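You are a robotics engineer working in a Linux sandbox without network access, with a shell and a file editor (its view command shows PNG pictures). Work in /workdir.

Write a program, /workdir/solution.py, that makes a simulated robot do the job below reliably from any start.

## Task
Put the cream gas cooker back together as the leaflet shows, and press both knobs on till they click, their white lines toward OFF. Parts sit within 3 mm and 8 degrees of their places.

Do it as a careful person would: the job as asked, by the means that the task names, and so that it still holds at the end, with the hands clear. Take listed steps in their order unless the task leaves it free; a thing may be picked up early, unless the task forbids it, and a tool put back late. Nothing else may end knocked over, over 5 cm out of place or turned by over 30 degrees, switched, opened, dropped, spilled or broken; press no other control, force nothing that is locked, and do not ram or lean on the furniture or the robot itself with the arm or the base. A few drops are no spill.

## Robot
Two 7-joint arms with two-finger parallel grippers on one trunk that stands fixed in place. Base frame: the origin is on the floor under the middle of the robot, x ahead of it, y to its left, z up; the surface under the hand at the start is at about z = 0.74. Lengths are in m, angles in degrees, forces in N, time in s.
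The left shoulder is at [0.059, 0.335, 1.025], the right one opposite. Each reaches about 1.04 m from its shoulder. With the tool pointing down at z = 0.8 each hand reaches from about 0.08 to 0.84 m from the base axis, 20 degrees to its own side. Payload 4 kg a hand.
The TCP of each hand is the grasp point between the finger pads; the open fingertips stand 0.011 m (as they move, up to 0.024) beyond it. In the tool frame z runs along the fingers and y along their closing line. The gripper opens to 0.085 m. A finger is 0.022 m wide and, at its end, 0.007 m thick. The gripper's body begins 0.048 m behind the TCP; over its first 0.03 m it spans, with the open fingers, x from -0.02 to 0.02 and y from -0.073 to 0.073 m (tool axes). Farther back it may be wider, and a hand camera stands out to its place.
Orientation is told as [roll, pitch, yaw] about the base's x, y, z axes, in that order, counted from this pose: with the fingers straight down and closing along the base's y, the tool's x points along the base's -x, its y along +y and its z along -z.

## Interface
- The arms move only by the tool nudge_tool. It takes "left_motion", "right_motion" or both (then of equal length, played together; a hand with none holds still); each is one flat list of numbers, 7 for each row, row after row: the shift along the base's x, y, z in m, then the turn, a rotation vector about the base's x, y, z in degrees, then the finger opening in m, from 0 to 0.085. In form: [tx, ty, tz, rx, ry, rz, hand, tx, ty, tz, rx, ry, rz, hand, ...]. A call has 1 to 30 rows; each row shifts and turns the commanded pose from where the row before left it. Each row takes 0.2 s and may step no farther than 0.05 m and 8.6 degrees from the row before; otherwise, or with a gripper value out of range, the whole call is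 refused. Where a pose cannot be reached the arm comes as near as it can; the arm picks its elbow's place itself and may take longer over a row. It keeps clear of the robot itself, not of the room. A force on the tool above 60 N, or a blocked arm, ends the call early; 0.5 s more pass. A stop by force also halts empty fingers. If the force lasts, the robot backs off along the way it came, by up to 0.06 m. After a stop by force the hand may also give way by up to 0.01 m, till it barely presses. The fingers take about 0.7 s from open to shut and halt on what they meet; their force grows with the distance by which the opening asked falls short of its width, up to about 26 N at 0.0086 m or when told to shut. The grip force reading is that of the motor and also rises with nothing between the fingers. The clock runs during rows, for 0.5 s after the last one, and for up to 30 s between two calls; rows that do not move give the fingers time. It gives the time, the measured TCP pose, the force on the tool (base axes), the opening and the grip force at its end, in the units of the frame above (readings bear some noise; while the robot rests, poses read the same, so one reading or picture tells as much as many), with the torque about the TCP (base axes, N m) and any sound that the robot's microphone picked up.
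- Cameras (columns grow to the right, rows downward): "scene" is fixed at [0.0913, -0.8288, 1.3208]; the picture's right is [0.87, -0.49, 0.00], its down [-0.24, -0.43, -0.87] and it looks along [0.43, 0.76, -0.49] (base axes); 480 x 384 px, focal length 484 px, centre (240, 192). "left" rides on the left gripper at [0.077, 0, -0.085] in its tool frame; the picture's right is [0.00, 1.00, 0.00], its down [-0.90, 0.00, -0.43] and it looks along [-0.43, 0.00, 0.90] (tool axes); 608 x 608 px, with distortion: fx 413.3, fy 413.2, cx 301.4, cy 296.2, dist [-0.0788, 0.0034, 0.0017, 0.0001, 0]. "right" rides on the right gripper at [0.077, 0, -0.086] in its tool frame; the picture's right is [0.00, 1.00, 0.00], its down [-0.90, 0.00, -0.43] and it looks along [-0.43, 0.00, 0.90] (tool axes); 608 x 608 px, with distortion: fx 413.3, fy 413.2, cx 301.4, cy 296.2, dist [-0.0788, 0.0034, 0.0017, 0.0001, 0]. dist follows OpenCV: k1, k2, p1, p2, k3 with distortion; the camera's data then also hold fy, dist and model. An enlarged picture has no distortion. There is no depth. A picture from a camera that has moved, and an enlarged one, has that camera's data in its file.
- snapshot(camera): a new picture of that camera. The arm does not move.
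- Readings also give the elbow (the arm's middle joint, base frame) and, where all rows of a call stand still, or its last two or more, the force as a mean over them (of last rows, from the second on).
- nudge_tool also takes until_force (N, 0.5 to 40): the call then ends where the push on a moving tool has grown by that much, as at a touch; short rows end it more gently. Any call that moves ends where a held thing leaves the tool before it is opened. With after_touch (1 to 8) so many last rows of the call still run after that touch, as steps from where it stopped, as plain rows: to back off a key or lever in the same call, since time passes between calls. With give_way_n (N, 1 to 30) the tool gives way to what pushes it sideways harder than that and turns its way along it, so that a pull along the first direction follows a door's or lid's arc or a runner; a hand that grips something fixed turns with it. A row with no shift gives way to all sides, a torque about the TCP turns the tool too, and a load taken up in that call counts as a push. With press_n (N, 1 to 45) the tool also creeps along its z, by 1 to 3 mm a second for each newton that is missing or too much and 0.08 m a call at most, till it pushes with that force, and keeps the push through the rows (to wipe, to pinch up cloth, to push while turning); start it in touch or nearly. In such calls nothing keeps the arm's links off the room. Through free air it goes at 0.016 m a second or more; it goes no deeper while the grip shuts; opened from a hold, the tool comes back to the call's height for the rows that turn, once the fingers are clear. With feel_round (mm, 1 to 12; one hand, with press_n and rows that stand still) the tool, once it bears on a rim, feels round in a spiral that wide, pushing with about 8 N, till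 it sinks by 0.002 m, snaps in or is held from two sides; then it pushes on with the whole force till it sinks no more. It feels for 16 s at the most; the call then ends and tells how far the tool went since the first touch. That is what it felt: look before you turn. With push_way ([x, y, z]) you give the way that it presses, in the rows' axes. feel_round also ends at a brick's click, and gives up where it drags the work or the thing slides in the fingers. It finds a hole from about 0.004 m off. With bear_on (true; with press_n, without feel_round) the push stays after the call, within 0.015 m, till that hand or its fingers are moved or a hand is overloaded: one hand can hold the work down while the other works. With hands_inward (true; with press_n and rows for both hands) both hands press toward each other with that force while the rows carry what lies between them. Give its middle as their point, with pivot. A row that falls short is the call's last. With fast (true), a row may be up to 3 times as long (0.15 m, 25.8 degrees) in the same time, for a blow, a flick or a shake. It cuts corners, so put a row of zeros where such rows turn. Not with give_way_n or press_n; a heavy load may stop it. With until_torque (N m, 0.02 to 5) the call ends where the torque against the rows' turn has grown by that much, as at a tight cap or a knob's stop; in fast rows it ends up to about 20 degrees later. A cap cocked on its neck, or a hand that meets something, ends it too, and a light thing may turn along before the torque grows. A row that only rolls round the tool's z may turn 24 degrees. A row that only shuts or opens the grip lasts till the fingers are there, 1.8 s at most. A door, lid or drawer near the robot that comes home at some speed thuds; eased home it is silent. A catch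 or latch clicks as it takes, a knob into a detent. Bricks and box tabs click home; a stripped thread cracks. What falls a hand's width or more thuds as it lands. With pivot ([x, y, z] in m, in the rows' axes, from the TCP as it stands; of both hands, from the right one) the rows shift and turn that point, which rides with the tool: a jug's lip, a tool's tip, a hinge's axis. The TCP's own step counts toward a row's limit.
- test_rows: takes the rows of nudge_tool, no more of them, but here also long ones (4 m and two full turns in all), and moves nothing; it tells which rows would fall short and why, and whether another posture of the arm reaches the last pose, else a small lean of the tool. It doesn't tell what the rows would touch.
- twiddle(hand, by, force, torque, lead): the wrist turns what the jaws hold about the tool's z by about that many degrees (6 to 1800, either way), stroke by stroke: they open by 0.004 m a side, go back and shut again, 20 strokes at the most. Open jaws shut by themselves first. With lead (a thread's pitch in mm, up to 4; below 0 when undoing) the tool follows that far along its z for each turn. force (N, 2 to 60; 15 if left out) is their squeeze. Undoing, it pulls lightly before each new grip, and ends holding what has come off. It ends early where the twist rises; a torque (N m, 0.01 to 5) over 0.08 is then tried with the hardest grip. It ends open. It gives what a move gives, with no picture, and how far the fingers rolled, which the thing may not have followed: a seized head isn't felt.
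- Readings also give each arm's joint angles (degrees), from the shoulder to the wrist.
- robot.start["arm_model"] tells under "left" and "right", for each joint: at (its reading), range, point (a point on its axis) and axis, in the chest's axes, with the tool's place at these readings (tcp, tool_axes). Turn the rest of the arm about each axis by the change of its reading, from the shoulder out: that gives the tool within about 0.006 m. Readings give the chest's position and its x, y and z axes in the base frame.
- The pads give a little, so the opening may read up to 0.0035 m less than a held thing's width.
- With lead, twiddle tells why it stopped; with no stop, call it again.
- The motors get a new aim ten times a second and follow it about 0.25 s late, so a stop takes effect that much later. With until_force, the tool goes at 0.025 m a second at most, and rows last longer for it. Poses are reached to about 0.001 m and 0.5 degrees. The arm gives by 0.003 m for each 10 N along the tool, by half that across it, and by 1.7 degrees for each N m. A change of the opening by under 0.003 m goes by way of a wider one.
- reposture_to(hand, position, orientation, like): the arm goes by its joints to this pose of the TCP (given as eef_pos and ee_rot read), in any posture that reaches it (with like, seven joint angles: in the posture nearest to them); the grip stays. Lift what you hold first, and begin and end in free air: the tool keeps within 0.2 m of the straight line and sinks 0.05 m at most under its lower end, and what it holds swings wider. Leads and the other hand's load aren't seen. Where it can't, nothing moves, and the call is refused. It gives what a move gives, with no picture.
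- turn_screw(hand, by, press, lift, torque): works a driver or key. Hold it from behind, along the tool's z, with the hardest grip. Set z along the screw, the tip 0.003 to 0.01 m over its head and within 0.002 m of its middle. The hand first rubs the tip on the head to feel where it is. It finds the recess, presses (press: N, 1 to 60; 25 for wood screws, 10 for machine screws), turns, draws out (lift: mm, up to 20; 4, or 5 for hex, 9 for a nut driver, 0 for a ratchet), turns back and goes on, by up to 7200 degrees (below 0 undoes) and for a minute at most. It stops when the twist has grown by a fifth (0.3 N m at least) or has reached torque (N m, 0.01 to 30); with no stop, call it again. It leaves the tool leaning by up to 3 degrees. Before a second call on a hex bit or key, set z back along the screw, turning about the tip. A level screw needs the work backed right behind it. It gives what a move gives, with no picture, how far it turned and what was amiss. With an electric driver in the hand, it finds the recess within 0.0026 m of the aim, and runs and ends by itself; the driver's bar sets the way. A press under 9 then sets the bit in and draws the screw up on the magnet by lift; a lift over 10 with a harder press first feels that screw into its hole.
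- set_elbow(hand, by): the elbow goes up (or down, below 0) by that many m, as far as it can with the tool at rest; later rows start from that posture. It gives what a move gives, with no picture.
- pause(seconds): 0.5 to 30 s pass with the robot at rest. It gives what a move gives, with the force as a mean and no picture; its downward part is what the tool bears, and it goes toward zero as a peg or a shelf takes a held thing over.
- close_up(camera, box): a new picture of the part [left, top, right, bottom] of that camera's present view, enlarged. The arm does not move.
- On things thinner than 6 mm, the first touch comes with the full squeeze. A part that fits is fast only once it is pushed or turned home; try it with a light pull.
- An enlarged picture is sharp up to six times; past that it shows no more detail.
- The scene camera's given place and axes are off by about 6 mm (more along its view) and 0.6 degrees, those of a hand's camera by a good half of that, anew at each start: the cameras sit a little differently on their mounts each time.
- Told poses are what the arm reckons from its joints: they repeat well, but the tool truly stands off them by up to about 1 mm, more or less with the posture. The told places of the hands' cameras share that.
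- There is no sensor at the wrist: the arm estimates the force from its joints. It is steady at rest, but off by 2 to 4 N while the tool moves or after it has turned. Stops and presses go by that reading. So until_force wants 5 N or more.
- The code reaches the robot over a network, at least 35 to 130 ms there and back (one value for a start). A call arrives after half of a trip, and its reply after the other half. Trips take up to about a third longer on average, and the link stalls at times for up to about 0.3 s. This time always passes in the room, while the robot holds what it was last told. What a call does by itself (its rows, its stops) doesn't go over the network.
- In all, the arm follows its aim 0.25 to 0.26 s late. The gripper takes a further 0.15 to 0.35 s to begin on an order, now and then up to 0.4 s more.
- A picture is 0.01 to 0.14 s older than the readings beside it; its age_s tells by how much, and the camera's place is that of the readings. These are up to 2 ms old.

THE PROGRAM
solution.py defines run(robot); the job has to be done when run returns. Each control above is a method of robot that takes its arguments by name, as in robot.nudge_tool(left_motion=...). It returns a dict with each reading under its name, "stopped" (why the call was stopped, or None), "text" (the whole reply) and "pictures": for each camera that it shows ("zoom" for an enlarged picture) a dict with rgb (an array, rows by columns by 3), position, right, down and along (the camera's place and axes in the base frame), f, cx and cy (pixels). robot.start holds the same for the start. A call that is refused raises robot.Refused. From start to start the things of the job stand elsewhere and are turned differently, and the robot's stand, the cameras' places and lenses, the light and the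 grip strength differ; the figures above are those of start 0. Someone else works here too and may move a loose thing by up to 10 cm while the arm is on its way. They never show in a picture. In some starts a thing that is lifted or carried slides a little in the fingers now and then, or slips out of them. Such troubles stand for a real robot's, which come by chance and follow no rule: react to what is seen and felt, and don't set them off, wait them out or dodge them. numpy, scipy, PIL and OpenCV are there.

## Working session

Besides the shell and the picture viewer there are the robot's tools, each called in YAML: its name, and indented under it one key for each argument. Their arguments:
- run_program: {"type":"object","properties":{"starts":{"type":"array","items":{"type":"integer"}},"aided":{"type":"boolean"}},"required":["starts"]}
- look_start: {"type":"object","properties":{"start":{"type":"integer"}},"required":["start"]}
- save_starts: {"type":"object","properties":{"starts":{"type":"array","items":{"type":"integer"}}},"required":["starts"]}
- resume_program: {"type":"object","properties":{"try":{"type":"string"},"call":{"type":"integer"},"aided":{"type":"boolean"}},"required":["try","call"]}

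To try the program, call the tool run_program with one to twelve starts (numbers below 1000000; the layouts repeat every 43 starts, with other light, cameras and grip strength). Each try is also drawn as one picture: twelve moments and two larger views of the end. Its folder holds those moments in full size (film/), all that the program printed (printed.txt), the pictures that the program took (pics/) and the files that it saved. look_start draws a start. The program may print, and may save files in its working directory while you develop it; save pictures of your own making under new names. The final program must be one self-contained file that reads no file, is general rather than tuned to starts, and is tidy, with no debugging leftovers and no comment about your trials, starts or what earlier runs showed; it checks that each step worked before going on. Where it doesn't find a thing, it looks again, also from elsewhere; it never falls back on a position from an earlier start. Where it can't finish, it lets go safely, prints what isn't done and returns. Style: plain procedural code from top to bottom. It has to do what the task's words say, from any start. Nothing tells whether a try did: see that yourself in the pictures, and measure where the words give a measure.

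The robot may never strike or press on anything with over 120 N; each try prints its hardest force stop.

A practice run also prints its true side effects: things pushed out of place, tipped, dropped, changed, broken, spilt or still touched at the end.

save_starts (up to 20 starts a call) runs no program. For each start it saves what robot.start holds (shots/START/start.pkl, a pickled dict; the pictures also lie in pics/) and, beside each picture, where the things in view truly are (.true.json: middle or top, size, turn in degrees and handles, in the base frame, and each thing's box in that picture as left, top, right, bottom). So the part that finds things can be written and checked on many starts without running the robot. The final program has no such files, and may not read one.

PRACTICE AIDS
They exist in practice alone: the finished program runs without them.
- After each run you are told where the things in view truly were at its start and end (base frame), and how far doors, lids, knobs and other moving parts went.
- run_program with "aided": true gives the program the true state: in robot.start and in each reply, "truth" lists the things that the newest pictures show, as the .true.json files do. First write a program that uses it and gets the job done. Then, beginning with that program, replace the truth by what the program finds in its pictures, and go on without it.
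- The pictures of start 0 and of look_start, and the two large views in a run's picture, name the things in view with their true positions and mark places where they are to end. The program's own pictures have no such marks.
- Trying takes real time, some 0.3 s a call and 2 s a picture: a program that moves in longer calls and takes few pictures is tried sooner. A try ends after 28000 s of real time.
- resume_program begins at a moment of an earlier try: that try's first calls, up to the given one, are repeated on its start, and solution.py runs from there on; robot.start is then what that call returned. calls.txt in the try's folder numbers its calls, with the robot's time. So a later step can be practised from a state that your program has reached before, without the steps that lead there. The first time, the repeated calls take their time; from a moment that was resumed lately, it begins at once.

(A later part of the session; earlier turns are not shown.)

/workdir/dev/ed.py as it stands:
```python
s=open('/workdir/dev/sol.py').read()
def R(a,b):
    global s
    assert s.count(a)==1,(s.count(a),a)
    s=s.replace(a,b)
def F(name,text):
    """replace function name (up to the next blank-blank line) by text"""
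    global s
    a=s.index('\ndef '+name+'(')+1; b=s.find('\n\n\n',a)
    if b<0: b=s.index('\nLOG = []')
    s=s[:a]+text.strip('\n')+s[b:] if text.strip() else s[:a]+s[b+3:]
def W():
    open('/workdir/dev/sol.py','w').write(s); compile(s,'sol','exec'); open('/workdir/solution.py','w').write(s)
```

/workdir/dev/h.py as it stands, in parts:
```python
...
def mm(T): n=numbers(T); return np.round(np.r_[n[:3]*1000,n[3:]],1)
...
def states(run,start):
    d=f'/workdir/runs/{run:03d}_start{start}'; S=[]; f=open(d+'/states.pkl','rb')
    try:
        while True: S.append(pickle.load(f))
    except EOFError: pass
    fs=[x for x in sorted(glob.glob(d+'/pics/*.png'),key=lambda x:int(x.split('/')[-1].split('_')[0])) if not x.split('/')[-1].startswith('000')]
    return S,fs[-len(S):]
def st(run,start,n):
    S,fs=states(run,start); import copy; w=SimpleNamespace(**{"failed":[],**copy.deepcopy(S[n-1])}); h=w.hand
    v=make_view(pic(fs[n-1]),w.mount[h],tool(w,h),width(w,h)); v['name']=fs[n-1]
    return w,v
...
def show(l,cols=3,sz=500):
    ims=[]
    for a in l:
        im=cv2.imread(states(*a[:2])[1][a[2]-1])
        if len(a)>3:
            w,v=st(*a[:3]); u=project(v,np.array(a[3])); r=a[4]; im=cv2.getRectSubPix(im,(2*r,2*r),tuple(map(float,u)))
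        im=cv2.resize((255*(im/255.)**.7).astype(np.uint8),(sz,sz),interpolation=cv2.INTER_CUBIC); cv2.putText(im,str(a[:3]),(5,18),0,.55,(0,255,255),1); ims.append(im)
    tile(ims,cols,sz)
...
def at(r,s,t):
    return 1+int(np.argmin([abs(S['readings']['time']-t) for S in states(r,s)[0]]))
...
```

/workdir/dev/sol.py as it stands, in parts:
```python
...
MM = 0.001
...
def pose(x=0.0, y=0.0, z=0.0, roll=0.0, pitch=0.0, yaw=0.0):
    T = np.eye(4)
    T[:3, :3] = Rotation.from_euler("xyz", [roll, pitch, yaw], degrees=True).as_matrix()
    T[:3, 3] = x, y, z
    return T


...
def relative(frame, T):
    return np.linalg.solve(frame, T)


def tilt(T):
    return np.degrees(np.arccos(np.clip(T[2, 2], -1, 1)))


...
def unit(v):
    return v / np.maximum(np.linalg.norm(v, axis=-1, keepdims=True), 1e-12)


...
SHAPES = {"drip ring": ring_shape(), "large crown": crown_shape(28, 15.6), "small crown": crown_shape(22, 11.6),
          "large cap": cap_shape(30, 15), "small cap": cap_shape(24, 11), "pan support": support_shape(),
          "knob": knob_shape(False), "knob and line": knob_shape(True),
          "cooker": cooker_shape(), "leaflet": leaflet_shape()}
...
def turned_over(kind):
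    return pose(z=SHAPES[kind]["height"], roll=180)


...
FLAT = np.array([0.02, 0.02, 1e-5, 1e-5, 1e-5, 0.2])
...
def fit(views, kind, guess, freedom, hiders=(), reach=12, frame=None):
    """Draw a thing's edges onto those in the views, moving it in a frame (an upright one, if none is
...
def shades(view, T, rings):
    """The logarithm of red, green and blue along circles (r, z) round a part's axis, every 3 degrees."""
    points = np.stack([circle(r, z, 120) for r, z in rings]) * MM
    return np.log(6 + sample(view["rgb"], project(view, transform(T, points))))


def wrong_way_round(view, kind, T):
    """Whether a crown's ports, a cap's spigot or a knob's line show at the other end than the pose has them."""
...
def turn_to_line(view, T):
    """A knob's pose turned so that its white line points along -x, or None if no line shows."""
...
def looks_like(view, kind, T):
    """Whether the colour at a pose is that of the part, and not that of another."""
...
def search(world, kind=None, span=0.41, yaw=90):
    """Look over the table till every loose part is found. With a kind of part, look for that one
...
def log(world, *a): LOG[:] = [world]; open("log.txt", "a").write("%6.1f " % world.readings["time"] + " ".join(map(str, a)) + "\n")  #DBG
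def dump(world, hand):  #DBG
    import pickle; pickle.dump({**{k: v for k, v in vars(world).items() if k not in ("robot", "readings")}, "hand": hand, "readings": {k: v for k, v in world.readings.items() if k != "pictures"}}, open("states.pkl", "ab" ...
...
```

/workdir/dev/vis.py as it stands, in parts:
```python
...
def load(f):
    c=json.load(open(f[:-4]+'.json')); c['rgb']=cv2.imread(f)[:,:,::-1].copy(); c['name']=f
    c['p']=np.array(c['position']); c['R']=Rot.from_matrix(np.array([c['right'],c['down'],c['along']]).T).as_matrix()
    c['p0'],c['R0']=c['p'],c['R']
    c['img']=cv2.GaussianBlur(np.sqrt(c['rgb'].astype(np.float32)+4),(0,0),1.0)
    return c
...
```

run_program:
  starts: [43,44,45,46,47,48,49,50,51,52,53,54]

```text
start 43: the program ran to its end; ended at 434 s after 212 calls; force stops 0; side effects: none; picture: runs/025_start43/film.png
truly, at the start (base frame, m): steel drip ring middle [0.456, 0.239, 0.749], turned 50.0 degrees; large brass burner crown middle [0.533, -0.409, 0.75], turned 61.0 degrees; large black burner cap middle [0.456, 0.418, 0.748], turned -123.0 degrees; iron pan support middle [0.629, 0.27, 0.765], turned -88.0 degrees; steel drip ring middle [0.373, -0.278, 0.749], turned -86.0 degrees; small brass burner crown middle [0.36, 0.393, 0.75], turned -47.0 degrees; small black burner cap middle [0.628, -0.424, 0.748], turned -59.0 degrees; iron pan support middle [0.638, -0.247, 0.765], turned -173.0 degrees; green cooker knob middle [0.598, 0.419, 0.751], turned -87.0 degrees; green cooker knob middle [0.445, -0.396, 0.751], turned -85.0 degrees
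truly, at the end (base frame, m): steel drip ring middle [0.54, 0.082, 0.804], turned 31.0 degrees; large brass burner crown middle [0.54, 0.083, 0.811], turned 107.0 degrees; large black burner cap middle [0.54, 0.082, 0.822], turned -163.0 degrees; iron pan support middle [0.539, 0.082, 0.82], turned -90.0 degrees; steel drip ring middle [0.54, -0.083, 0.804], turned -60.0 degrees; small brass burner crown middle [0.54, -0.083, 0.811], turned 176.0 degrees; small black burner cap middle [0.541, -0.082, 0.822], turned -33.0 degrees; iron pan support middle [0.54, -0.083, 0.82], turned 180.0 degrees; green cooker knob middle [0.427, 0.083, 0.809], turned -89.0 degrees; green cooker knob middle [0.427, -0.083, 0.809], turned -90.0 degrees

start 44: the program ran to its end; ended at 501 s after 228 calls; force stops 0; side effects: none; picture: runs/025_start44/film.png
truly, at the start (base frame, m): steel drip ring middle [0.408, 0.348, 0.749], turned 0.0 degrees; large brass burner crown middle [0.498, -0.342, 0.75], turned 142.0 degrees; large black burner cap middle [0.524, 0.291, 0.748], turned -25.0 degrees; iron pan support middle [0.667, 0.338, 0.765], turned 171.0 degrees; steel drip ring middle [0.418, -0.2, 0.749], turned 12.0 degrees; small brass burner crown middle [0.471, 0.464, 0.75], turned 12.0 degrees; small black burner cap middle [0.629, -0.356, 0.748], turned -147.0 degrees; iron pan support middle [0.614, -0.196, 0.765], turned -1.0 degrees; green cooker knob middle [0.763, 0.464, 0.751], turned -66.0 degrees; green cooker knob middle [0.716, -0.339, 0.751], turned 43.0 degrees
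truly, at the end (base frame, m): steel drip ring middle [0.59, 0.133, 0.804], turned -28.0 degrees; large brass burner crown middle [0.591, 0.133, 0.811], turned 122.0 degrees; large black burner cap middle [0.59, 0.133, 0.822], turned -11.0 degrees; iron pan support middle [0.591, 0.133, 0.82], turned -180.0 degrees; steel drip ring middle [0.591, -0.033, 0.804], turned -33.0 degrees; small brass burner crown middle [0.59, -0.032, 0.811], turned -92.0 degrees; small black burner cap middle [0.589, -0.033, 0.822], turned -135.0 degrees; iron pan support middle [0.59, -0.032, 0.82], turned 0.0 degrees; green cooker knob middle [0.477, 0.133, 0.809], turned -90.0 degrees; green cooker knob middle [0.477, -0.033, 0.809], turned -90.0 degrees

start 45: the program ran to its end; ended at 465 s after 214 calls; force stops 0; side effects: none; picture: runs/025_start45/film.png
truly, at the start (base frame, m): steel drip ring middle [0.431, 0.272, 0.749], turned -78.0 degrees; large brass burner crown middle [0.432, -0.409, 0.75], turned -21.0 degrees; large black burner cap middle [0.498, 0.405, 0.748], turned 169.0 degrees; iron pan support middle [0.62, 0.257, 0.765], turned -81.0 degrees; steel drip ring middle [0.483, -0.255, 0.749], turned 51.0 degrees; small brass burner crown middle [0.386, 0.025, 0.75], turned -168.0 degrees; small black burner cap middle [0.532, -0.431, 0.748], turned 56.0 degrees; iron pan support middle [0.679, -0.305, 0.765], turned -166.0 degrees; green cooker knob middle [0.632, 0.408, 0.751], turned -154.0 degrees; green cooker knob middle [0.812, -0.336, 0.751], turned 124.0 degrees; cooker leaflet middle [0.842, 0.087, 0.873], turned -95.0 degrees
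truly, at the end (base frame, m): steel drip ring middle [0.591, 0.082, 0.804], turned -122.0 degrees; large brass burner crown middle [0.59, 0.082, 0.811], turned 31.0 degrees; large black burner cap middle [0.59, 0.082, 0.822], turned 125.0 degrees; iron pan support middle [0.59, 0.083, 0.82], turned -90.0 degrees; steel drip ring middle [0.59, -0.082, 0.804], turned 19.0 degrees; small brass burner crown middle [0.59, -0.082, 0.811], turned 145.0 degrees; small black burner cap middle [0.59, -0.083, 0.822], turned 76.0 degrees; iron pan support middle [0.59, -0.083, 0.82], turned -180.0 degrees; green cooker knob middle [0.477, 0.083, 0.809], turned -89.0 degrees; green cooker knob middle [0.477, -0.083, 0.809], turned -90.0 degrees

start 46: the program ran to its end; ended at 435 s after 200 calls; force stops 0; side effects: none; picture: runs/025_start46/film.png
truly, at the start (base frame, m): steel drip ring middle [0.426, 0.278, 0.749], turned 98.0 degrees; large brass burner crown middle [0.442, -0.366, 0.75], turned 42.0 degrees; large black burner cap middle [0.523, 0.471, 0.748], turned 179.0 degrees; iron pan support middle [0.638, 0.309, 0.765], turned -97.0 degrees; steel drip ring middle [0.452, -0.225, 0.749], turned 148.0 degrees; small brass burner crown middle [0.443, 0.466, 0.75], turned -152.0 degrees; small black burner cap middle [0.598, -0.371, 0.748], turned -117.0 degrees; iron pan support middle [0.634, -0.216, 0.765], turned -82.0 degrees; green cooker knob middle [0.603, 0.473, 0.751], turned 140.0 degrees; green cooker knob middle [0.699, -0.375, 0.751], turned -7.0 degrees
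truly, at the end (base frame, m): steel drip ring middle [0.59, 0.132, 0.804], turned 81.0 degrees; large brass burner crown middle [0.59, 0.133, 0.811], turned 145.0 degrees; large black burner cap middle [0.591, 0.133, 0.822], turned 158.0 degrees; iron pan support middle [0.59, 0.133, 0.82], turned -90.0 degrees; steel drip ring middle [0.59, -0.033, 0.804], turned 104.0 degrees; small brass burner crown middle [0.591, -0.033, 0.811], turned 127.0 degrees; small black burner cap middle [0.59, -0.032, 0.822], turned -86.0 degrees; iron pan support middle [0.591, -0.033, 0.82], turned -90.0 degrees; green cooker knob middle [0.477, 0.133, 0.809], turned -90.0 degrees; green cooker knob middle [0.477, -0.033, 0.809], turned -90.0 degrees

start 47: the program ran to its end; ended at 441 s after 206 calls; force stops 0; side effects: none; picture: runs/025_start47/film.png
truly, at the start (base frame, m): steel drip ring middle [0.427, 0.367, 0.749], turned -174.0 degrees; large brass burner crown middle [0.43, -0.337, 0.75], turned -130.0 degrees; large black burner cap middle [0.409, 0.193, 0.748], turned 62.0 degrees; iron pan support middle [0.605, 0.35, 0.765], turned 103.0 degrees; steel drip ring middle [0.461, -0.181, 0.749], turned -135.0 degrees; small brass burner crown middle [0.494, 0.485, 0.75], turned 69.0 degrees; small black burner cap middle [0.517, -0.316, 0.748], turned -72.0 degrees; iron pan support middle [0.669, -0.216, 0.765], turned -90.0 degrees; green cooker knob middle [0.574, 0.482, 0.751], turned -67.0 degrees; green cooker knob middle [0.63, -0.345, 0.751], turned -28.0 degrees
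truly, at the end (base frame, m): steel drip ring middle [0.59, 0.133, 0.804], turned 144.0 degrees; large brass burner crown middle [0.59, 0.133, 0.811], turned -159.0 degrees; large black burner cap middle [0.59, 0.133, 0.822], turned 132.0 degrees; iron pan support middle [0.591, 0.132, 0.82], turned 90.0 degrees; steel drip ring middle [0.59, -0.033, 0.804], turned -180.0 degrees; small brass burner crown middle [0.59, -0.033, 0.811], turned 26.0 degrees; small black burner cap middle [0.59, -0.033, 0.822], turned -42.0 degrees; iron pan support middle [0.591, -0.032, 0.82], turned -90.0 degrees; green cooker knob middle [0.477, 0.133, 0.809], turned -90.0 degrees; green cooker knob middle [0.477, -0.033, 0.809], turned -90.0 degrees

start 48: the program ran to its end; ended at 803 s after 361 calls; force stops 0; side effects: none; picture: runs/025_start48/film.png
truly, at the start (base frame, m): steel drip ring middle [0.469, 0.297, 0.749], turned -92.0 degrees; large brass burner crown middle [0.404, -0.376, 0.75], turned 75.0 degrees; large black burner cap middle [0.861, 0.295, 0.748], turned -87.0 degrees; iron pan support middle [0.725, 0.26, 0.765], turned -6.0 degrees; steel drip ring middle [0.477, -0.246, 0.749], turned -79.0 degrees; small brass burner crown middle [0.584, 0.296, 0.75], turned -105.0 degrees; small black burner cap middle [0.617, -0.304, 0.748], turned -146.0 degrees; iron pan support middle [0.77, -0.313, 0.765], turned -170.0 degrees; green cooker knob middle [0.583, 0.409, 0.751], turned 151.0 degrees; green cooker knob middle [0.616, -0.227, 0.751], turned -101.0 degrees
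truly, at the end (base frame, m): steel drip ring middle [0.641, 0.083, 0.804], turned -40.0 degrees; large brass burner crown middle [0.64, 0.083, 0.811], turned -1.0 degrees; large black burner cap middle [0.64, 0.083, 0.822], turned -169.0 degrees; iron pan support middle [0.64, 0.083, 0.82], turned 0.0 degrees; steel drip ring middle [0.64, -0.083, 0.804], turned -140.0 degrees; small brass burner crown middle [0.64, -0.083, 0.811], turned -56.0 degrees; small black burner cap middle [0.641, -0.083, 0.822], turned -125.0 degrees; iron pan support middle [0.641, -0.083, 0.82], turned -90.0 degrees; green cooker knob middle [0.527, 0.083, 0.809], turned -89.0 degrees; green cooker knob middle [0.527, -0.083, 0.809], turned -90.0 degrees

start 49: the program ran to its end; ended at 418 s after 210 calls; force stops 0; side effects: none; picture: runs/025_start49/film.png
truly, at the start (base frame, m): steel drip ring middle [0.424, 0.297, 0.749], turned -22.0 degrees; large brass burner crown middle [0.453, -0.397, 0.75], turned 131.0 degrees; large black burner cap middle [0.53, 0.455, 0.748], turned -112.0 degrees; iron pan support middle [0.633, 0.304, 0.765], turned -108.0 degrees; steel drip ring middle [0.386, -0.231, 0.749], turned -5.0 degrees; small brass burner crown middle [0.35, 0.423, 0.75], turned 35.0 degrees; small black burner cap middle [0.688, -0.347, 0.748], turned 158.0 degrees; iron pan support middle [0.562, -0.213, 0.765], turned -81.0 degrees; green cooker knob middle [0.438, 0.439, 0.751], turned -38.0 degrees; green cooker knob middle [0.602, -0.35, 0.751], turned 177.0 degrees; cooker leaflet middle [0.782, -0.018, 0.873], turned -87.0 degrees
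truly, at the end (base frame, m): steel drip ring middle [0.54, 0.133, 0.804], turned -38.0 degrees; large brass burner crown middle [0.54, 0.133, 0.811], turned -138.0 degrees; large black burner cap middle [0.54, 0.133, 0.822], turned -143.0 degrees; iron pan support middle [0.54, 0.133, 0.82], turned -90.0 degrees; steel drip ring middle [0.54, -0.033, 0.804], turned -8.0 degrees; small brass burner crown middle [0.54, -0.033, 0.811], turned -94.0 degrees; small black burner cap middle [0.54, -0.032, 0.822], turned 178.0 degrees; iron pan support middle [0.54, -0.033, 0.82], turned -90.0 degrees; green cooker knob middle [0.427, 0.133, 0.809], turned -90.0 degrees; green cooker knob middle [0.427, -0.033, 0.809], turned -90.0 degrees

start 50: the program ran to its end; ended at 503 s after 225 calls; force stops 0; side effects: none; picture: runs/025_start50/film.png
truly, at the start (base frame, m): steel drip ring middle [0.476, 0.23, 0.749], turned -111.0 degrees; large brass burner crown middle [0.402, 0.042, 0.75], turned 85.0 degrees; large black burner cap middle [0.626, 0.394, 0.748], turned -62.0 degrees; iron pan support middle [0.675, 0.251, 0.765], turned -178.0 degrees; steel drip ring middle [0.45, -0.243, 0.749], turned 8.0 degrees; small brass burner crown middle [0.441, 0.45, 0.75], turned 118.0 degrees; small black burner cap middle [0.813, -0.421, 0.748], turned -57.0 degrees; iron pan support middle [0.627, -0.265, 0.765], turned -91.0 degrees; green cooker knob middle [0.758, 0.381, 0.751], turned -50.0 degrees; green cooker knob middle [0.6, -0.426, 0.751], turned 21.0 degrees
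truly, at the end (base frame, m): steel drip ring middle [0.591, 0.082, 0.804], turned -79.0 degrees; large brass burner crown middle [0.59, 0.083, 0.811], turned 154.0 degrees; large black burner cap middle [0.59, 0.082, 0.822], turned -93.0 degrees; iron pan support middle [0.589, 0.083, 0.82], turned 180.0 degrees; steel drip ring middle [0.59, -0.083, 0.804], turned -7.0 degrees; small brass burner crown middle [0.59, -0.083, 0.811], turned 68.0 degrees; small black burner cap middle [0.59, -0.082, 0.822], turned 63.0 degrees; iron pan support middle [0.591, -0.083, 0.82], turned -90.0 degrees; green cooker knob middle [0.477, 0.083, 0.809], turned -90.0 degrees; green cooker knob middle [0.477, -0.083, 0.809], turned -90.0 degrees

start 51: the program ran to its end; ended at 427 s after 205 calls; force stops 0; side effects: none; picture: runs/025_start51/film.png
truly, at the start (base frame, m): steel drip ring middle [0.516, 0.263, 0.749], turned 1.0 degrees; large brass burner crown middle [0.796, -0.426, 0.75], turned -4.0 degrees; large black burner cap middle [0.478, 0.436, 0.748], turned 159.0 degrees; iron pan support middle [0.722, 0.296, 0.765], turned -80.0 degrees; steel drip ring middle [0.531, -0.258, 0.749], turned -89.0 degrees; small brass burner crown middle [0.444, 0.132, 0.75], turned -134.0 degrees; small black burner cap middle [0.576, -0.407, 0.748], turned 168.0 degrees; iron pan support middle [0.722, -0.251, 0.765], turned -65.0 degrees; green cooker knob middle [0.663, 0.445, 0.751], turned -34.0 degrees
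truly, at the end (base frame, m): steel drip ring middle [0.641, 0.083, 0.804], turned 57.0 degrees; large brass burner crown middle [0.64, 0.083, 0.811], turned 16.0 degrees; large black burner cap middle [0.64, 0.084, 0.822], turned 127.0 degrees; iron pan support middle [0.641, 0.083, 0.82], turned -90.0 degrees; steel drip ring middle [0.64, -0.083, 0.804], turned -145.0 degrees; small brass burner crown middle [0.641, -0.083, 0.811], turned 177.0 degrees; small black burner cap middle [0.64, -0.083, 0.822], turned -162.0 degrees; iron pan support middle [0.64, -0.083, 0.82], turned 0.0 degrees; green cooker knob middle [0.527, 0.083, 0.809], turned -90.0 degrees; green cooker knob middle [0.527, -0.083, 0.809], turned -89.0 degrees

start 52: the program ran to its end; ended at 509 s after 227 calls; force stops 0; side effects: none; picture: runs/025_start52/film.png
truly, at the start (base frame, m): steel drip ring middle [0.46, 0.22, 0.749], turned -24.0 degrees; large brass burner crown middle [0.535, -0.357, 0.75], turned -114.0 degrees; large black burner cap middle [0.659, 0.434, 0.748], turned 38.0 degrees; iron pan support middle [0.673, 0.287, 0.765], turned 173.0 degrees; steel drip ring middle [0.47, -0.241, 0.749], turned 86.0 degrees; small brass burner crown middle [0.538, 0.406, 0.75], turned 106.0 degrees; small black burner cap middle [0.64, -0.408, 0.748], turned 74.0 degrees; iron pan support middle [0.686, -0.272, 0.765], turned -92.0 degrees; green cooker knob middle [0.427, 0.333, 0.751], turned -32.0 degrees; green cooker knob middle [0.809, -0.435, 0.751], turned -137.0 degrees
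truly, at the end (base frame, m): steel drip ring middle [0.64, 0.083, 0.804], turned 36.0 degrees; large brass burner crown middle [0.641, 0.083, 0.811], turned -151.0 degrees; large black burner cap middle [0.641, 0.083, 0.822], turned 12.0 degrees; iron pan support middle [0.641, 0.083, 0.82], turned -180.0 degrees; steel drip ring middle [0.64, -0.082, 0.804], turned 24.0 degrees; small brass burner crown middle [0.64, -0.082, 0.811], turned 158.0 degrees; small black burner cap middle [0.639, -0.082, 0.822], turned 102.0 degrees; iron pan support middle [0.64, -0.083, 0.82], turned -90.0 degrees; green cooker knob middle [0.527, 0.083, 0.809], turned -90.0 degrees; green cooker knob middle [0.527, -0.083, 0.809], turned -90.0 degrees

start 53: the program ran to its end; ended at 449 s after 201 calls; force stops 0; side effects: none; picture: runs/025_start53/film.png
truly, at the start (base frame, m): steel drip ring middle [0.413, 0.284, 0.749], turned 165.0 degrees; large brass burner crown middle [0.339, -0.351, 0.75], turned -175.0 degrees; large black burner cap middle [0.455, 0.428, 0.748], turned -140.0 degrees; iron pan support middle [0.588, 0.329, 0.765], turned -88.0 degrees; steel drip ring middle [0.348, -0.201, 0.749], turned 149.0 degrees; small brass burner crown middle [0.317, 0.467, 0.75], turned 26.0 degrees; small black burner cap middle [0.436, -0.383, 0.748], turned -97.0 degrees; iron pan support middle [0.58, -0.22, 0.765], turned -85.0 degrees; green cooker knob middle [0.722, 0.365, 0.751], turned -110.0 degrees; green cooker knob middle [0.535, -0.391, 0.751], turned -3.0 degrees; cooker leaflet middle [0.804, 0.097, 0.873], turned -89.0 degrees
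truly, at the end (base frame, m): steel drip ring middle [0.49, 0.132, 0.804], turned 145.0 degrees; large brass burner crown middle [0.49, 0.133, 0.811], turned 171.0 degrees; large black burner cap middle [0.49, 0.132, 0.822], turned -170.0 degrees; iron pan support middle [0.491, 0.133, 0.82], turned -90.0 degrees; steel drip ring middle [0.49, -0.033, 0.804], turned 159.0 degrees; small brass burner crown middle [0.49, -0.033, 0.811], turned -106.0 degrees; small black burner cap middle [0.49, -0.033, 0.822], turned -58.0 degrees; iron pan support middle [0.491, -0.033, 0.82], turned -90.0 degrees; green cooker knob middle [0.377, 0.133, 0.809], turned -90.0 degrees; green cooker knob middle [0.377, -0.033, 0.809], turned -90.0 degrees

start 54: the program ran to its end; ended at 503 s after 233 calls; force stops 0; side effects: none; picture: runs/025_start54/film.png
truly, at the start (base frame, m): steel drip ring middle [0.422, 0.261, 0.749], turned 13.0 degrees; large brass burner crown middle [0.487, -0.382, 0.75], turned 38.0 degrees; large black burner cap middle [0.594, 0.408, 0.748], turned -158.0 degrees; iron pan support middle [0.598, 0.257, 0.765], turned -83.0 degrees; steel drip ring middle [0.458, -0.23, 0.749], turned 172.0 degrees; small brass burner crown middle [0.508, 0.405, 0.75], turned -17.0 degrees; small black burner cap middle [0.567, -0.413, 0.748], turned -89.0 degrees; iron pan support middle [0.64, -0.285, 0.765], turned -87.0 degrees; green cooker knob middle [0.742, 0.327, 0.751], turned 122.0 degrees; green cooker knob middle [0.762, -0.366, 0.751], turned 81.0 degrees
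truly, at the end (base frame, m): steel drip ring middle [0.591, 0.082, 0.804], turned 19.0 degrees; large brass burner crown middle [0.59, 0.083, 0.811], turned 72.0 degrees; large black burner cap middle [0.591, 0.083, 0.822], turned 168.0 degrees; iron pan support middle [0.59, 0.083, 0.82], turned -90.0 degrees; steel drip ring middle [0.59, -0.083, 0.804], turned 138.0 degrees; small brass burner crown middle [0.591, -0.083, 0.811], turned -85.0 degrees; small black burner cap middle [0.59, -0.083, 0.822], turned -57.0 degrees; iron pan support middle [0.59, -0.083, 0.82], turned -90.0 degrees; green cooker knob middle [0.477, 0.083, 0.809], turned -90.0 degrees; green cooker knob middle [0.477, -0.083, 0.809], turned -90.0 degrees
```

```bash
cd /workdir/dev; cp sol.py sol_v6.py; python3 sm.py 25 25 | uniq | grep -v "stray?" | cut -c1-150
```

```text
== 025_start52 plans 11 pics 57 search 8 
 129.2   | stopped in row 7 (right hand): the held thing left the tool; the commanded pose is now the measured one [527.0 -227.3 888.6 -9.8 0.1 -75.9]
 135.9   NEW drip ring [479.1 -237.6 740 0 0 0]
== 025_start43 plans 11 pics 52 search 3 
  80.3   | stopped in row 7 (right hand): the held thing left the tool; the commanded pose is now the measured one [430.6 -272.1 895.5 -10 0.2 -82.9]
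  85.5   NEW drip ring [390 -279.7 740 0 0 0]
== 025_start51 plans 10 pics 51 search 4 
== 025_start53 plans 10 pics 50 search 3 
== 025_start46 plans 10 pics 49 search 2 
 206.3   HELD large crown [0.7 0.5 -3.3 -0.3 0.2 0] 0.88 0.85
== 025_start49 plans 11 pics 52 search 2 
 217.2   GONE small cap [689.1 -346.8 740 0 0 0.1]
 217.2   NEW small cap [724.8 -310.5 740 0 0 -1.9]
 334.1   DOWN [0.3 -0.3 4.5 0 0.3 0] [-0.5, -1.3, -3.5] True []
 336.5   HELD pan support [-0.4 0.9 -5.6 0.1 -0.1 0.4] 0.93 0.8
== 025_start44 plans 11 pics 59 search 6 
 166.6   | heard: thud
 166.6   | stopped (left hand): the held thing left the tool; the commanded pose is now the measured one [616.2 108.4 897.5 0.4 0.2 72.5]
 166.6   at left [589.4 -33.1 893.3 0 0 59.9] J [20 46 -1 63  0 70 85] FAILED [616.2 108.4 897.5 0.4 0.2 72.5]
 174.1   NEW small crown [556.0 375.7 740 0 0 1.2]
 269.1   HELD small cap [-0.8 -0.2 -3.9 0 0.2 0] 0.9 0.66
 270.7   | stopped in row 4 (right hand): the held thing left the tool; the commanded pose is now the measured one [589.3 -32.8 883.6 0 -0.1 -60.1]
 270.7   DOWN [-0.9 0.4 39.4 -0.1 0 0] [0.9, 0.7, -1.0] True []
 277.6   SEATED? small crown [0 0.7 0 0 0 -0.1] 0.18 0.85
 292.4 !! stray small cap [785.8 -116.4 811.1 -175.9 -8.3 -174.7] 171 0.36 -25.8
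 304.6 !! stray small cap [589.1 -31.8 813.6 0.4 0.7 -24.6] 1 0.93 -0.7
 312.7 !! stray small cap [589.3 -32.0 813.1 0.3 0.3 -22.7] 0 0.91 -0.4
== 025_start48 plans 19 pics 96 search 11 
  89.9   HELD drip ring [0.9 0.2 -3.6 1.9 0 0.8] 0.77 0.67
 131.1   HELD drip ring [-0.3 -0.2 -4.7 -2.7 -0.1 -0.6] 0.78 0.61
 154.1   GONE small crown [583.9 295.5 740 0 0 -3.1]
 164.6   NEW small crown [520 350.8 740 0 0 0.9]
 224.8   | stopped in row 7 (right hand): the held thing left the tool; the commanded pose is now the measured one [404.7 -377.7 872.2 0.1 4.8 -66.9]
 236.9   NEW large crown [403.0 -376.7 740 0 0 1.3]
 335.2   HELD large cap [-1.8 -0.3 -6.6 0.9 -0.4 0] 0.98 0.76
 404.6   NEW pan support [755.0 -317.0 740 0 0 9.7]
 481.9   | stopped in row 7 (left hand): the held thing left the tool; the commanded pose is now the measured one [583.7 408.7 880.7 -0.3 -0.4 83.6]
 496.2 !! stray knob [596.1 392.7 754.9 -7.0 87.4 176.0] 87 0.94 -1.0
 503.4 !! stray knob [596.0 392.6 755.1 -18.2 86.8 164.4] 87 0.91 -0.9
 503.4 PLAN knob [596.0 392.6 755.1 -18.2 86.8 164.4] 5.17 False left 50 [585.9 392.1 771.3 0 -3.1 -177.4] [580.7 379.4 771.6 0 0 -90]
 559.6 !! stray knob [581.2 391.4 755.2 -5.3 86.6 -96.1] 87 0.92 -0.8
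 566.7 !! stray knob [581.0 391.5 755.2 0.1 86.4 -89.9] 86 0.92 -0.8
 566.7 PLAN knob [581.0 391.5 755.2 0.1 86.4 -89.9] 1.38 False left 50 [581.0 362.1 764.8 0 56.4 -90] [578.0 372.1 769.9 0 -30 70]
 589.8   | heard: thud
 590.9   | stopped (left hand): the held thing left the tool; the commanded pose is now the measured one [580.8 361.3 892.8 0.1 56.5 -89.5]
 590.9   at left [578.0 372.1 897.2 0 -30 70] J [  23   53    0   79   50   82 -137] FAILED [580.8 361.3 892.8 0.1 56.5 -89.5]
 612.1 !! stray knob [711.1 291.5 761.4 -178.7 -1.2 -5.5] 178 0.89 -1.0
 620.1 !! stray knob [711.1 291.7 762.1 179.9 1.7 -3.3] 178 0.81 -0.3
 620.1 PLAN knob [711.1 291.7 762.1 179.9 1.7 -3.3] 3.86 False left 50 [704.6 287.7 770.2 0.9 -28.6 30.2] [611.1 342.9 763.8 0 60 -120]
 633.6   GONE knob [711.1 291.7 762.1 179.9 1.7 -3.3]
 646.0 !! stray knob [711.2 292.2 760.6 179.0 -2.1 1.2] 178 0.91 -2.0
 653.8 !! stray knob [711.4 292.0 762.7 178.5 6.0 0.4] 174 0.9 -0.6
 653.8 PLAN knob [711.4 292.0 762.7 178.5 6.0 0.4] 4.3 False left 50 [705.3 295.6 771.2 -4.4 -25.2 -23.9] [611.1 342.9 763.8 0 60 -120]
 685.5   HELD knob [3.1 -0.5 1.6 0 -1.4 1.0] 0.91 0.55
 720.2 !! stray knob [615.5 349.8 755.2 94.6 87.7 155.2] 90 0.98 -0.8
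 727.5 !! stray knob [615.3 349.6 755.7 88.9 -76.9 151.5] 90 0.93 -0.3
 727.5 PLAN knob [615.3 349.6 755.7 88.9 -76.9 151.5] 5.06 False left 50 [620.7 359.1 771.4 0 0.2 -119.5] [580.6 359.4 771.6 0 0 100]
 752.5   | heard: thud
 752.5   | stopped (left hand): the held thing left the tool; the commanded pose is now the measured one [604.6 359.1 898.5 -0.2 0.3 -176.0]
 752.5   at left [580.6 359.4 898.8 0 0 100] J [-2 38  1 78  0 62  0] FAILED [604.6 359.1 898.5 -0.2 0.3 -176.0]
 763.5   NEW knob [687.9 370.2 740 0 0 17.0]
 789.9   PRESS [526.6 82.3 825.6 0.2 0.2 28.2] [-1.0, 2.4, 5.4] ['snap']
== 025_start54 plans 12 pics 58 search 4 
 168.5   HELD small crown [0.7 0.6 -8.2 0 0.2 -0.1] 0.88 0.85
 245.6   DOWN [-0.3 0 2.9 0.1 0 -0.1] [-1.0, -0.1, 0.4] True []
 270.5   GONE large cap [593.6 408.9 740 0 0 -4.6]
 281.0   NEW large cap [497.5 396.7 740 0 0 -0.3]
 301.0   | stopped in row 7 (left hand): the held thing left the tool; the commanded pose is now the measured one [497.1 397.9 890.7 -0.3 0.1 99.6]
 311.7   NEW large cap [473.0 394.1 740 0 0 0.1]
 394.9   HELD pan support [-0.4 0.5 -1.2 0.2 -5.2 -0.1] 0.96 0.79
== 025_start50 plans 12 pics 57 search 5 
  80   GONE drip ring [450.6 -243.6 740 0 0 -2.0]
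  88.0   NEW drip ring [405.8 -329.6 740 0 0 0]
 258.9   GONE small cap [813.8 -422.1 740 0 0 1.4]
 276.1   NEW small cap [812.6 -421.4 740 0 0 0]
== 025_start47 plans 10 pics 51 search 4 
 251.9   HELD small cap [-0.1 0.2 -1.9 -4.1 0.1 0] 0.86 0.67
 428.0   PRESS [473.9 130.5 828.1 -0.7 -11.6 29.0] [-0.3, -0.9, 4.4] ['snap']
== 025_start45 plans 11 pics 54 search 4 
 122.6   GONE drip ring [428.2 271.2 740 0 0 14.0]
 135.8   NEW drip ring [473.4 260.2 740 0 0 0]
```

```bash
cd /workdir/dev; awk '$1>=250 && $1<=292' ../runs/025_start50/log.txt | grep -v "  at"| cut -c1-140; cat > t26.py <<'E'
from h import *
from importlib import import_module
n=at(25,50,258.9); w,v=st(25,50,n); k='small cap'; g=[T for kk,T in w.loose if kk==k][0]
T,m,sh=fit([v],k,g,FLAT); print(mm(T),m,sh,wrong_way_round(v,k,T),unit(relative(T,v['pose'])[:3,3]))
n2=at(25,48,633.6); w2,v2=st(25,48,n2); g2=[T for kk,T in w2.loose if kk=='knob'][0]; T2,m,sh=fit([v2],'knob',g2,FLAT); print(mm(T2),m,sh,wrong_way_round(v2,'knob',T2),looks_like(v2,'knob',T2))
show([(25,50,n,(.813,-.422,.75),110),(25,48,n2,(.711,.292,.75),110)],2)
E
python3 t26.py
```

```text
 254.1   pic 29 right 0.0663
 254.1     loc small cap [813.8 -422.1 740.0 -0.0 0.0 1.4] 1.0 1.0 True
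 258.9   pic 30 right 0.0663
 258.9   GONE small cap [813.8 -422.1 740.0 -0.0 0.0 1.4]
 270.9   pic 31 right 0.0852
 270.9   HOB [0.1 -0.0 -0.0 0.1 -0.1 0.1] 0.87 0.61
 270.9   SEATED? small crown [0.2 -0.3 -0.2 0.0 0.0 -0.8] 0.91 0.85
 270.9   HOB [-0.1 -0.0 0.3 0.1 -0.1 0.1] 0.87 0.61
 270.9   SEATED? large crown [0.4 0.4 -0.2 0.0 0.0 3.9] 1.0 0.69
 270.9 SEARCH ['small cap']
 276.1   pic 32 right 0.0852
 276.1     loc knob [600.2 -427.2 740.0 -0.0 0.0 112.0] 0.98 1.0 True
 276.1     loc small cap [812.6 -421.4 740.0 0.0 0.0 -0.0] 0.96 1.0 True
 276.1   NEW small cap [812.6 -421.4 740.0 0.0 0.0 -0.0]
 276.1 PLAN small cap [812.6 -421.4 740.0 0.0 0.0 -0.0] 0.93 True right 66 [810.0 -420.4 767.8 -0.0 12.0 160.0] [591.0 -86.1 841.8 0.0 12.0 
 287.1   pic 33 right 0.0663
 287.1     loc small cap [812.9 -421.4 740.0 0.0 0.0 -0.9] 0.92 1.0 True
 292.0   pic 34 right 0.0663
 292.0     loc small cap [812.8 -421.1 740.0 -0.0 0.0 1.2] 0.75 1.0 True
 292.0     loc small cap [812.8 -421.1 740.0 -0.0 -0.0 2.2] 0.75 1.0 True
[ 813.2 -421.6  740.     0.     0.     1.9] 0.8552631578947368 1.0 True [-0.38  0.52  0.76]
[711.2 291.8 762.1 179.9   1.7  -2.1] 0.8166666666666667 1.0 True True
```

View /workdir/dev/t.png

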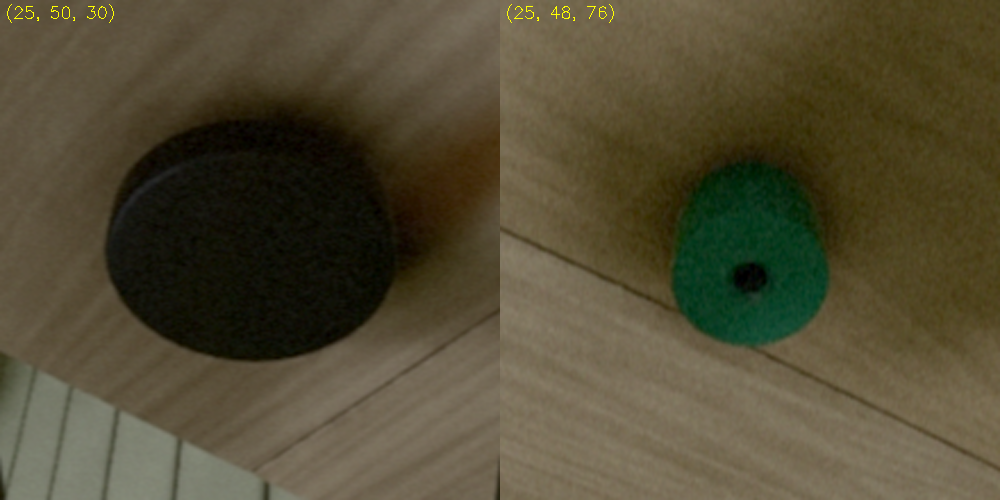

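```bash
cd /workdir/dev; cat > t27.py <<'E'
from h import *
import os
sol.log=lambda *a:None
out=[]
for r in map(int,sys.argv[2:]):
  for d in sorted(glob.glob(f'/workdir/runs/{r:03d}_*')):
    if not os.path.exists(d+'/states.pkl'): continue
    s=int(d.split('start')[1]); n=0; seen=set()
    for l in open(d+'/log.txt'):
        if '  pic' in l: n+=1
        m=re.search(r'(loc|GONE) (small cap|large cap) \[(.*?)\]',l)
        if not m or (n,m.group(2)) in seen: continue
        k=m.group(2); a=np.array(m.group(3).split(),float)*[.001,.001,.001,1,1,1]
        if min(tilt(pose(*a)),180-tilt(pose(*a)))>10: continue
        w,v=st(r,s,n); T,ma,sh=fit([v],k,pose(*a),FLAT,reach=5)
        if ma<.68 or not looks_like(v,k,T): continue
        seen.add((n,k))
        T2,m2,_=fit([v],k,T@turned_over(k),FLAT,reach=12)
        eye=relative(T,v['pose'])[:3,3]
        light = shades(v, T, [(SHAPES[k]["spigot"] / MM + x, 22.5 * (eye[2] > 0)) for x in np.arange(-6, 7, 0.5)])
        out.append(dict(id=(r,s,n,k),flip=tilt(T)>90,m=ma,m2=m2,eye=eye,rgb=np.exp(light)-6))
pickle.dump(out,open(f'cap{sys.argv[1]}.pkl','wb'))
E
(timeout 560 python3 t27.py a 17 19 21 22 24 & timeout 560 python3 t27.py b 20 23 25; wait); cat > t28.py <<'E'
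import pickle,numpy as np,cv2,itertools
np.set_printoptions(suppress=True,linewidth=170,precision=3)
o=sum([pickle.load(open(f'/workdir/dev/cap{r}.pkl','rb')) for r in 'ab'],[])
def sh(x,off=6,ch=2,sec=10):
    light=np.log(x['rgb']+off); light = cv2.blur(light[..., :ch].reshape(len(light), sec, -1).mean(2), (1, 3)); return light
def old(x,off=6,ch=2,sec=10):
    l=sh(x,off,ch,sec); return np.median(((l[:-12]+l[12:])/2-l[6:-6]).max(0))
def mn(x,off=6,ch=2,sec=10):
    l=sh(x,off,ch,sec); return np.median((np.minimum(l[:-12],l[12:])-l[6:-6]).max(0))
def noise(x,k,off=6):
    l=np.log(x['rgb'][...,:2]+off).mean(2); return old(x,off)-k*np.median(abs(l-np.roll(l,8,1)))
def coh(x,off=6,f=np.median):
    l=sh(x,off); S=(l[:-12]+l[12:])/2-l[6:-6]; a=np.arange(10)*np.pi/5
    return max(f(S[np.clip(np.round(r+dx*np.cos(a)+dy*np.sin(a)).astype(int),0,13),np.arange(10)]) for r in range(5,10) for dx in range(-4,5,2) for dy in range(-4,5,2))
def mid(x):
    l=sh(x); S=(l[:-12]+l[12:])/2-l[6:-6]; return np.median(S,1).max()
for name,f in dict(old=old,o12=lambda x:old(x,14),c3=lambda x:old(x,6,3),s6=lambda x:old(x,6,2,6),mn=mn,n3=lambda x:noise(x,.3),n6=lambda x:noise(x,.6),coh=coh,mid=mid).items():
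    P=sorted([(f(x),x['id']) for x in o if x['flip']]); N=sorted([(f(x),x['id']) for x in o if not x['flip']])[::-1]
    print(name,len(P),len(N),'pos',np.array([p[0] for p in P[:9]]),'neg',np.array([p[0] for p in N[:12]]))
    if name in('old','mid'): print([p[1][:3] for p in P[:9]],[p[1][:3] for p in N[:12]])
E
python3 t28.py
```

```text
old 44 839 pos [0.152 0.162 0.19  0.195 0.198 0.204 0.207 0.21  0.212] neg [0.445 0.339 0.307 0.294 0.203 0.194 0.19  0.149 0.13  0.127 0.115 0.112]
[(19, 26, 45), (24, 107, 29), (19, 17, 48), (19, 19, 55), (22, 40, 190), (24, 101, 34), (24, 107, 34), (19, 25, 39), (19, 28, 75)] [(17, 17, 96), (19, 27, 41), (17, 19, 46), (19, 28, 74), (22, 35, 69), (19, 25, 38), (19, 17, 35), (17, 17, 40), (19, 19, 58), (25, 50, 30), (24, 104, 20), (20, 30, 15)]
o12 44 839 pos [0.077 0.094 0.107 0.116 0.119 0.119 0.121 0.131 0.132] neg [0.331 0.235 0.22  0.215 0.16  0.129 0.112 0.091 0.085 0.076 0.073 0.07 ]
c3 44 839 pos [0.136 0.141 0.15  0.169 0.18  0.19  0.194 0.194 0.196] neg [0.469 0.351 0.329 0.302 0.205 0.204 0.171 0.151 0.124 0.118 0.115 0.112]
s6 44 839 pos [0.16  0.18  0.181 0.185 0.192 0.207 0.211 0.213 0.232] neg [0.435 0.326 0.319 0.305 0.208 0.196 0.182 0.173 0.159 0.156 0.133 0.13 ]
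mn 44 839 pos [0.087 0.088 0.105 0.113 0.126 0.128 0.129 0.137 0.143] neg [0.347 0.24  0.202 0.2   0.138 0.109 0.093 0.093 0.071 0.071 0.062 0.061]
n3 44 839 pos [0.138 0.144 0.167 0.174 0.18  0.186 0.187 0.187 0.191] neg [0.433 0.32  0.297 0.282 0.183 0.174 0.171 0.136 0.107 0.099 0.09  0.083]
n6 44 839 pos [0.123 0.126 0.135 0.154 0.161 0.162 0.167 0.17  0.174] neg [0.422 0.3   0.287 0.27  0.163 0.153 0.152 0.123 0.087 0.067 0.064 0.059]
coh 44 839 pos [0.15  0.159 0.165 0.18  0.188 0.198 0.198 0.204 0.206] neg [0.394 0.326 0.294 0.287 0.192 0.145 0.117 0.104 0.103 0.099 0.091 0.083]
mid 44 839 pos [0.121 0.124 0.131 0.155 0.158 0.176 0.186 0.188 0.19 ] neg [0.412 0.326 0.287 0.25  0.171 0.162 0.103 0.096 0.076 0.073 0.07  0.067]
[(19, 26, 45), (24, 107, 29), (24, 107, 34), (22, 40, 190), (22, 35, 83), (19, 19, 55), (19, 19, 57), (19, 17, 48), (24, 101, 34)] [(17, 17, 96), (19, 27, 41), (17, 19, 46), (19, 28, 74), (19, 25, 38), (19, 17, 35), (23, 37, 10), (17, 17, 40), (19, 19, 58), (24, 104, 20), (22, 37, 10), (24, 103, 33)]
```

```bash
cd /workdir/dev; python3 - <<'E'
from ed import *
R('''        light = shades(view, T, [(form["spigot"] / MM + r, 22.5 * (eye[2] > 0)) for r in np.arange(-6, 7, 0.5)])
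        light = cv2.blur(light[..., :2].reshape(len(light), 10, -1).mean(2), (1, 3))
''','''        rings = [(form["spigot"] / MM + r, 22.5 * (eye[2] > 0)) for r in np.arange(-6, 7, 0.5)]
        light = shades(view, T, rings)[..., :2].mean(2)
        grain = np.median(abs(light - np.roll(light, 8, 1)))
        light = cv2.blur(light.reshape(len(light), 10, -1).mean(2), (1, 3))
''')
R('''> 0.11) == (eye[2] > 0)''','''> 0.09 + 0.6 * grain) == (eye[2] > 0)''')
R('''turn_to_line(view, T @ turned_over(kind)) is not None''','''turn_to_line(view, T @ turned_over(kind), 0.5) is not None''')
R('''def turn_to_line(view, T):
    """A knob's pose turned so that its white line points along -x, or None if no line shows."""''','''def turn_to_line(view, T, contrast=0.25):
    """A knob's pose turned so that its white line points along -x, or None if no line stands out so much."""''')
R('''white.max() < 0.25 or''','''white.max() < contrast or''')
W()
E
python3 t26.py
```

```text
[ 813.2 -421.6  740.     0.     0.     1.9] 0.8552631578947368 1.0 False [-0.38  0.52  0.76]
[711.2 291.8 762.1 179.9   1.7  -2.1] 0.8166666666666667 1.0 False True
```

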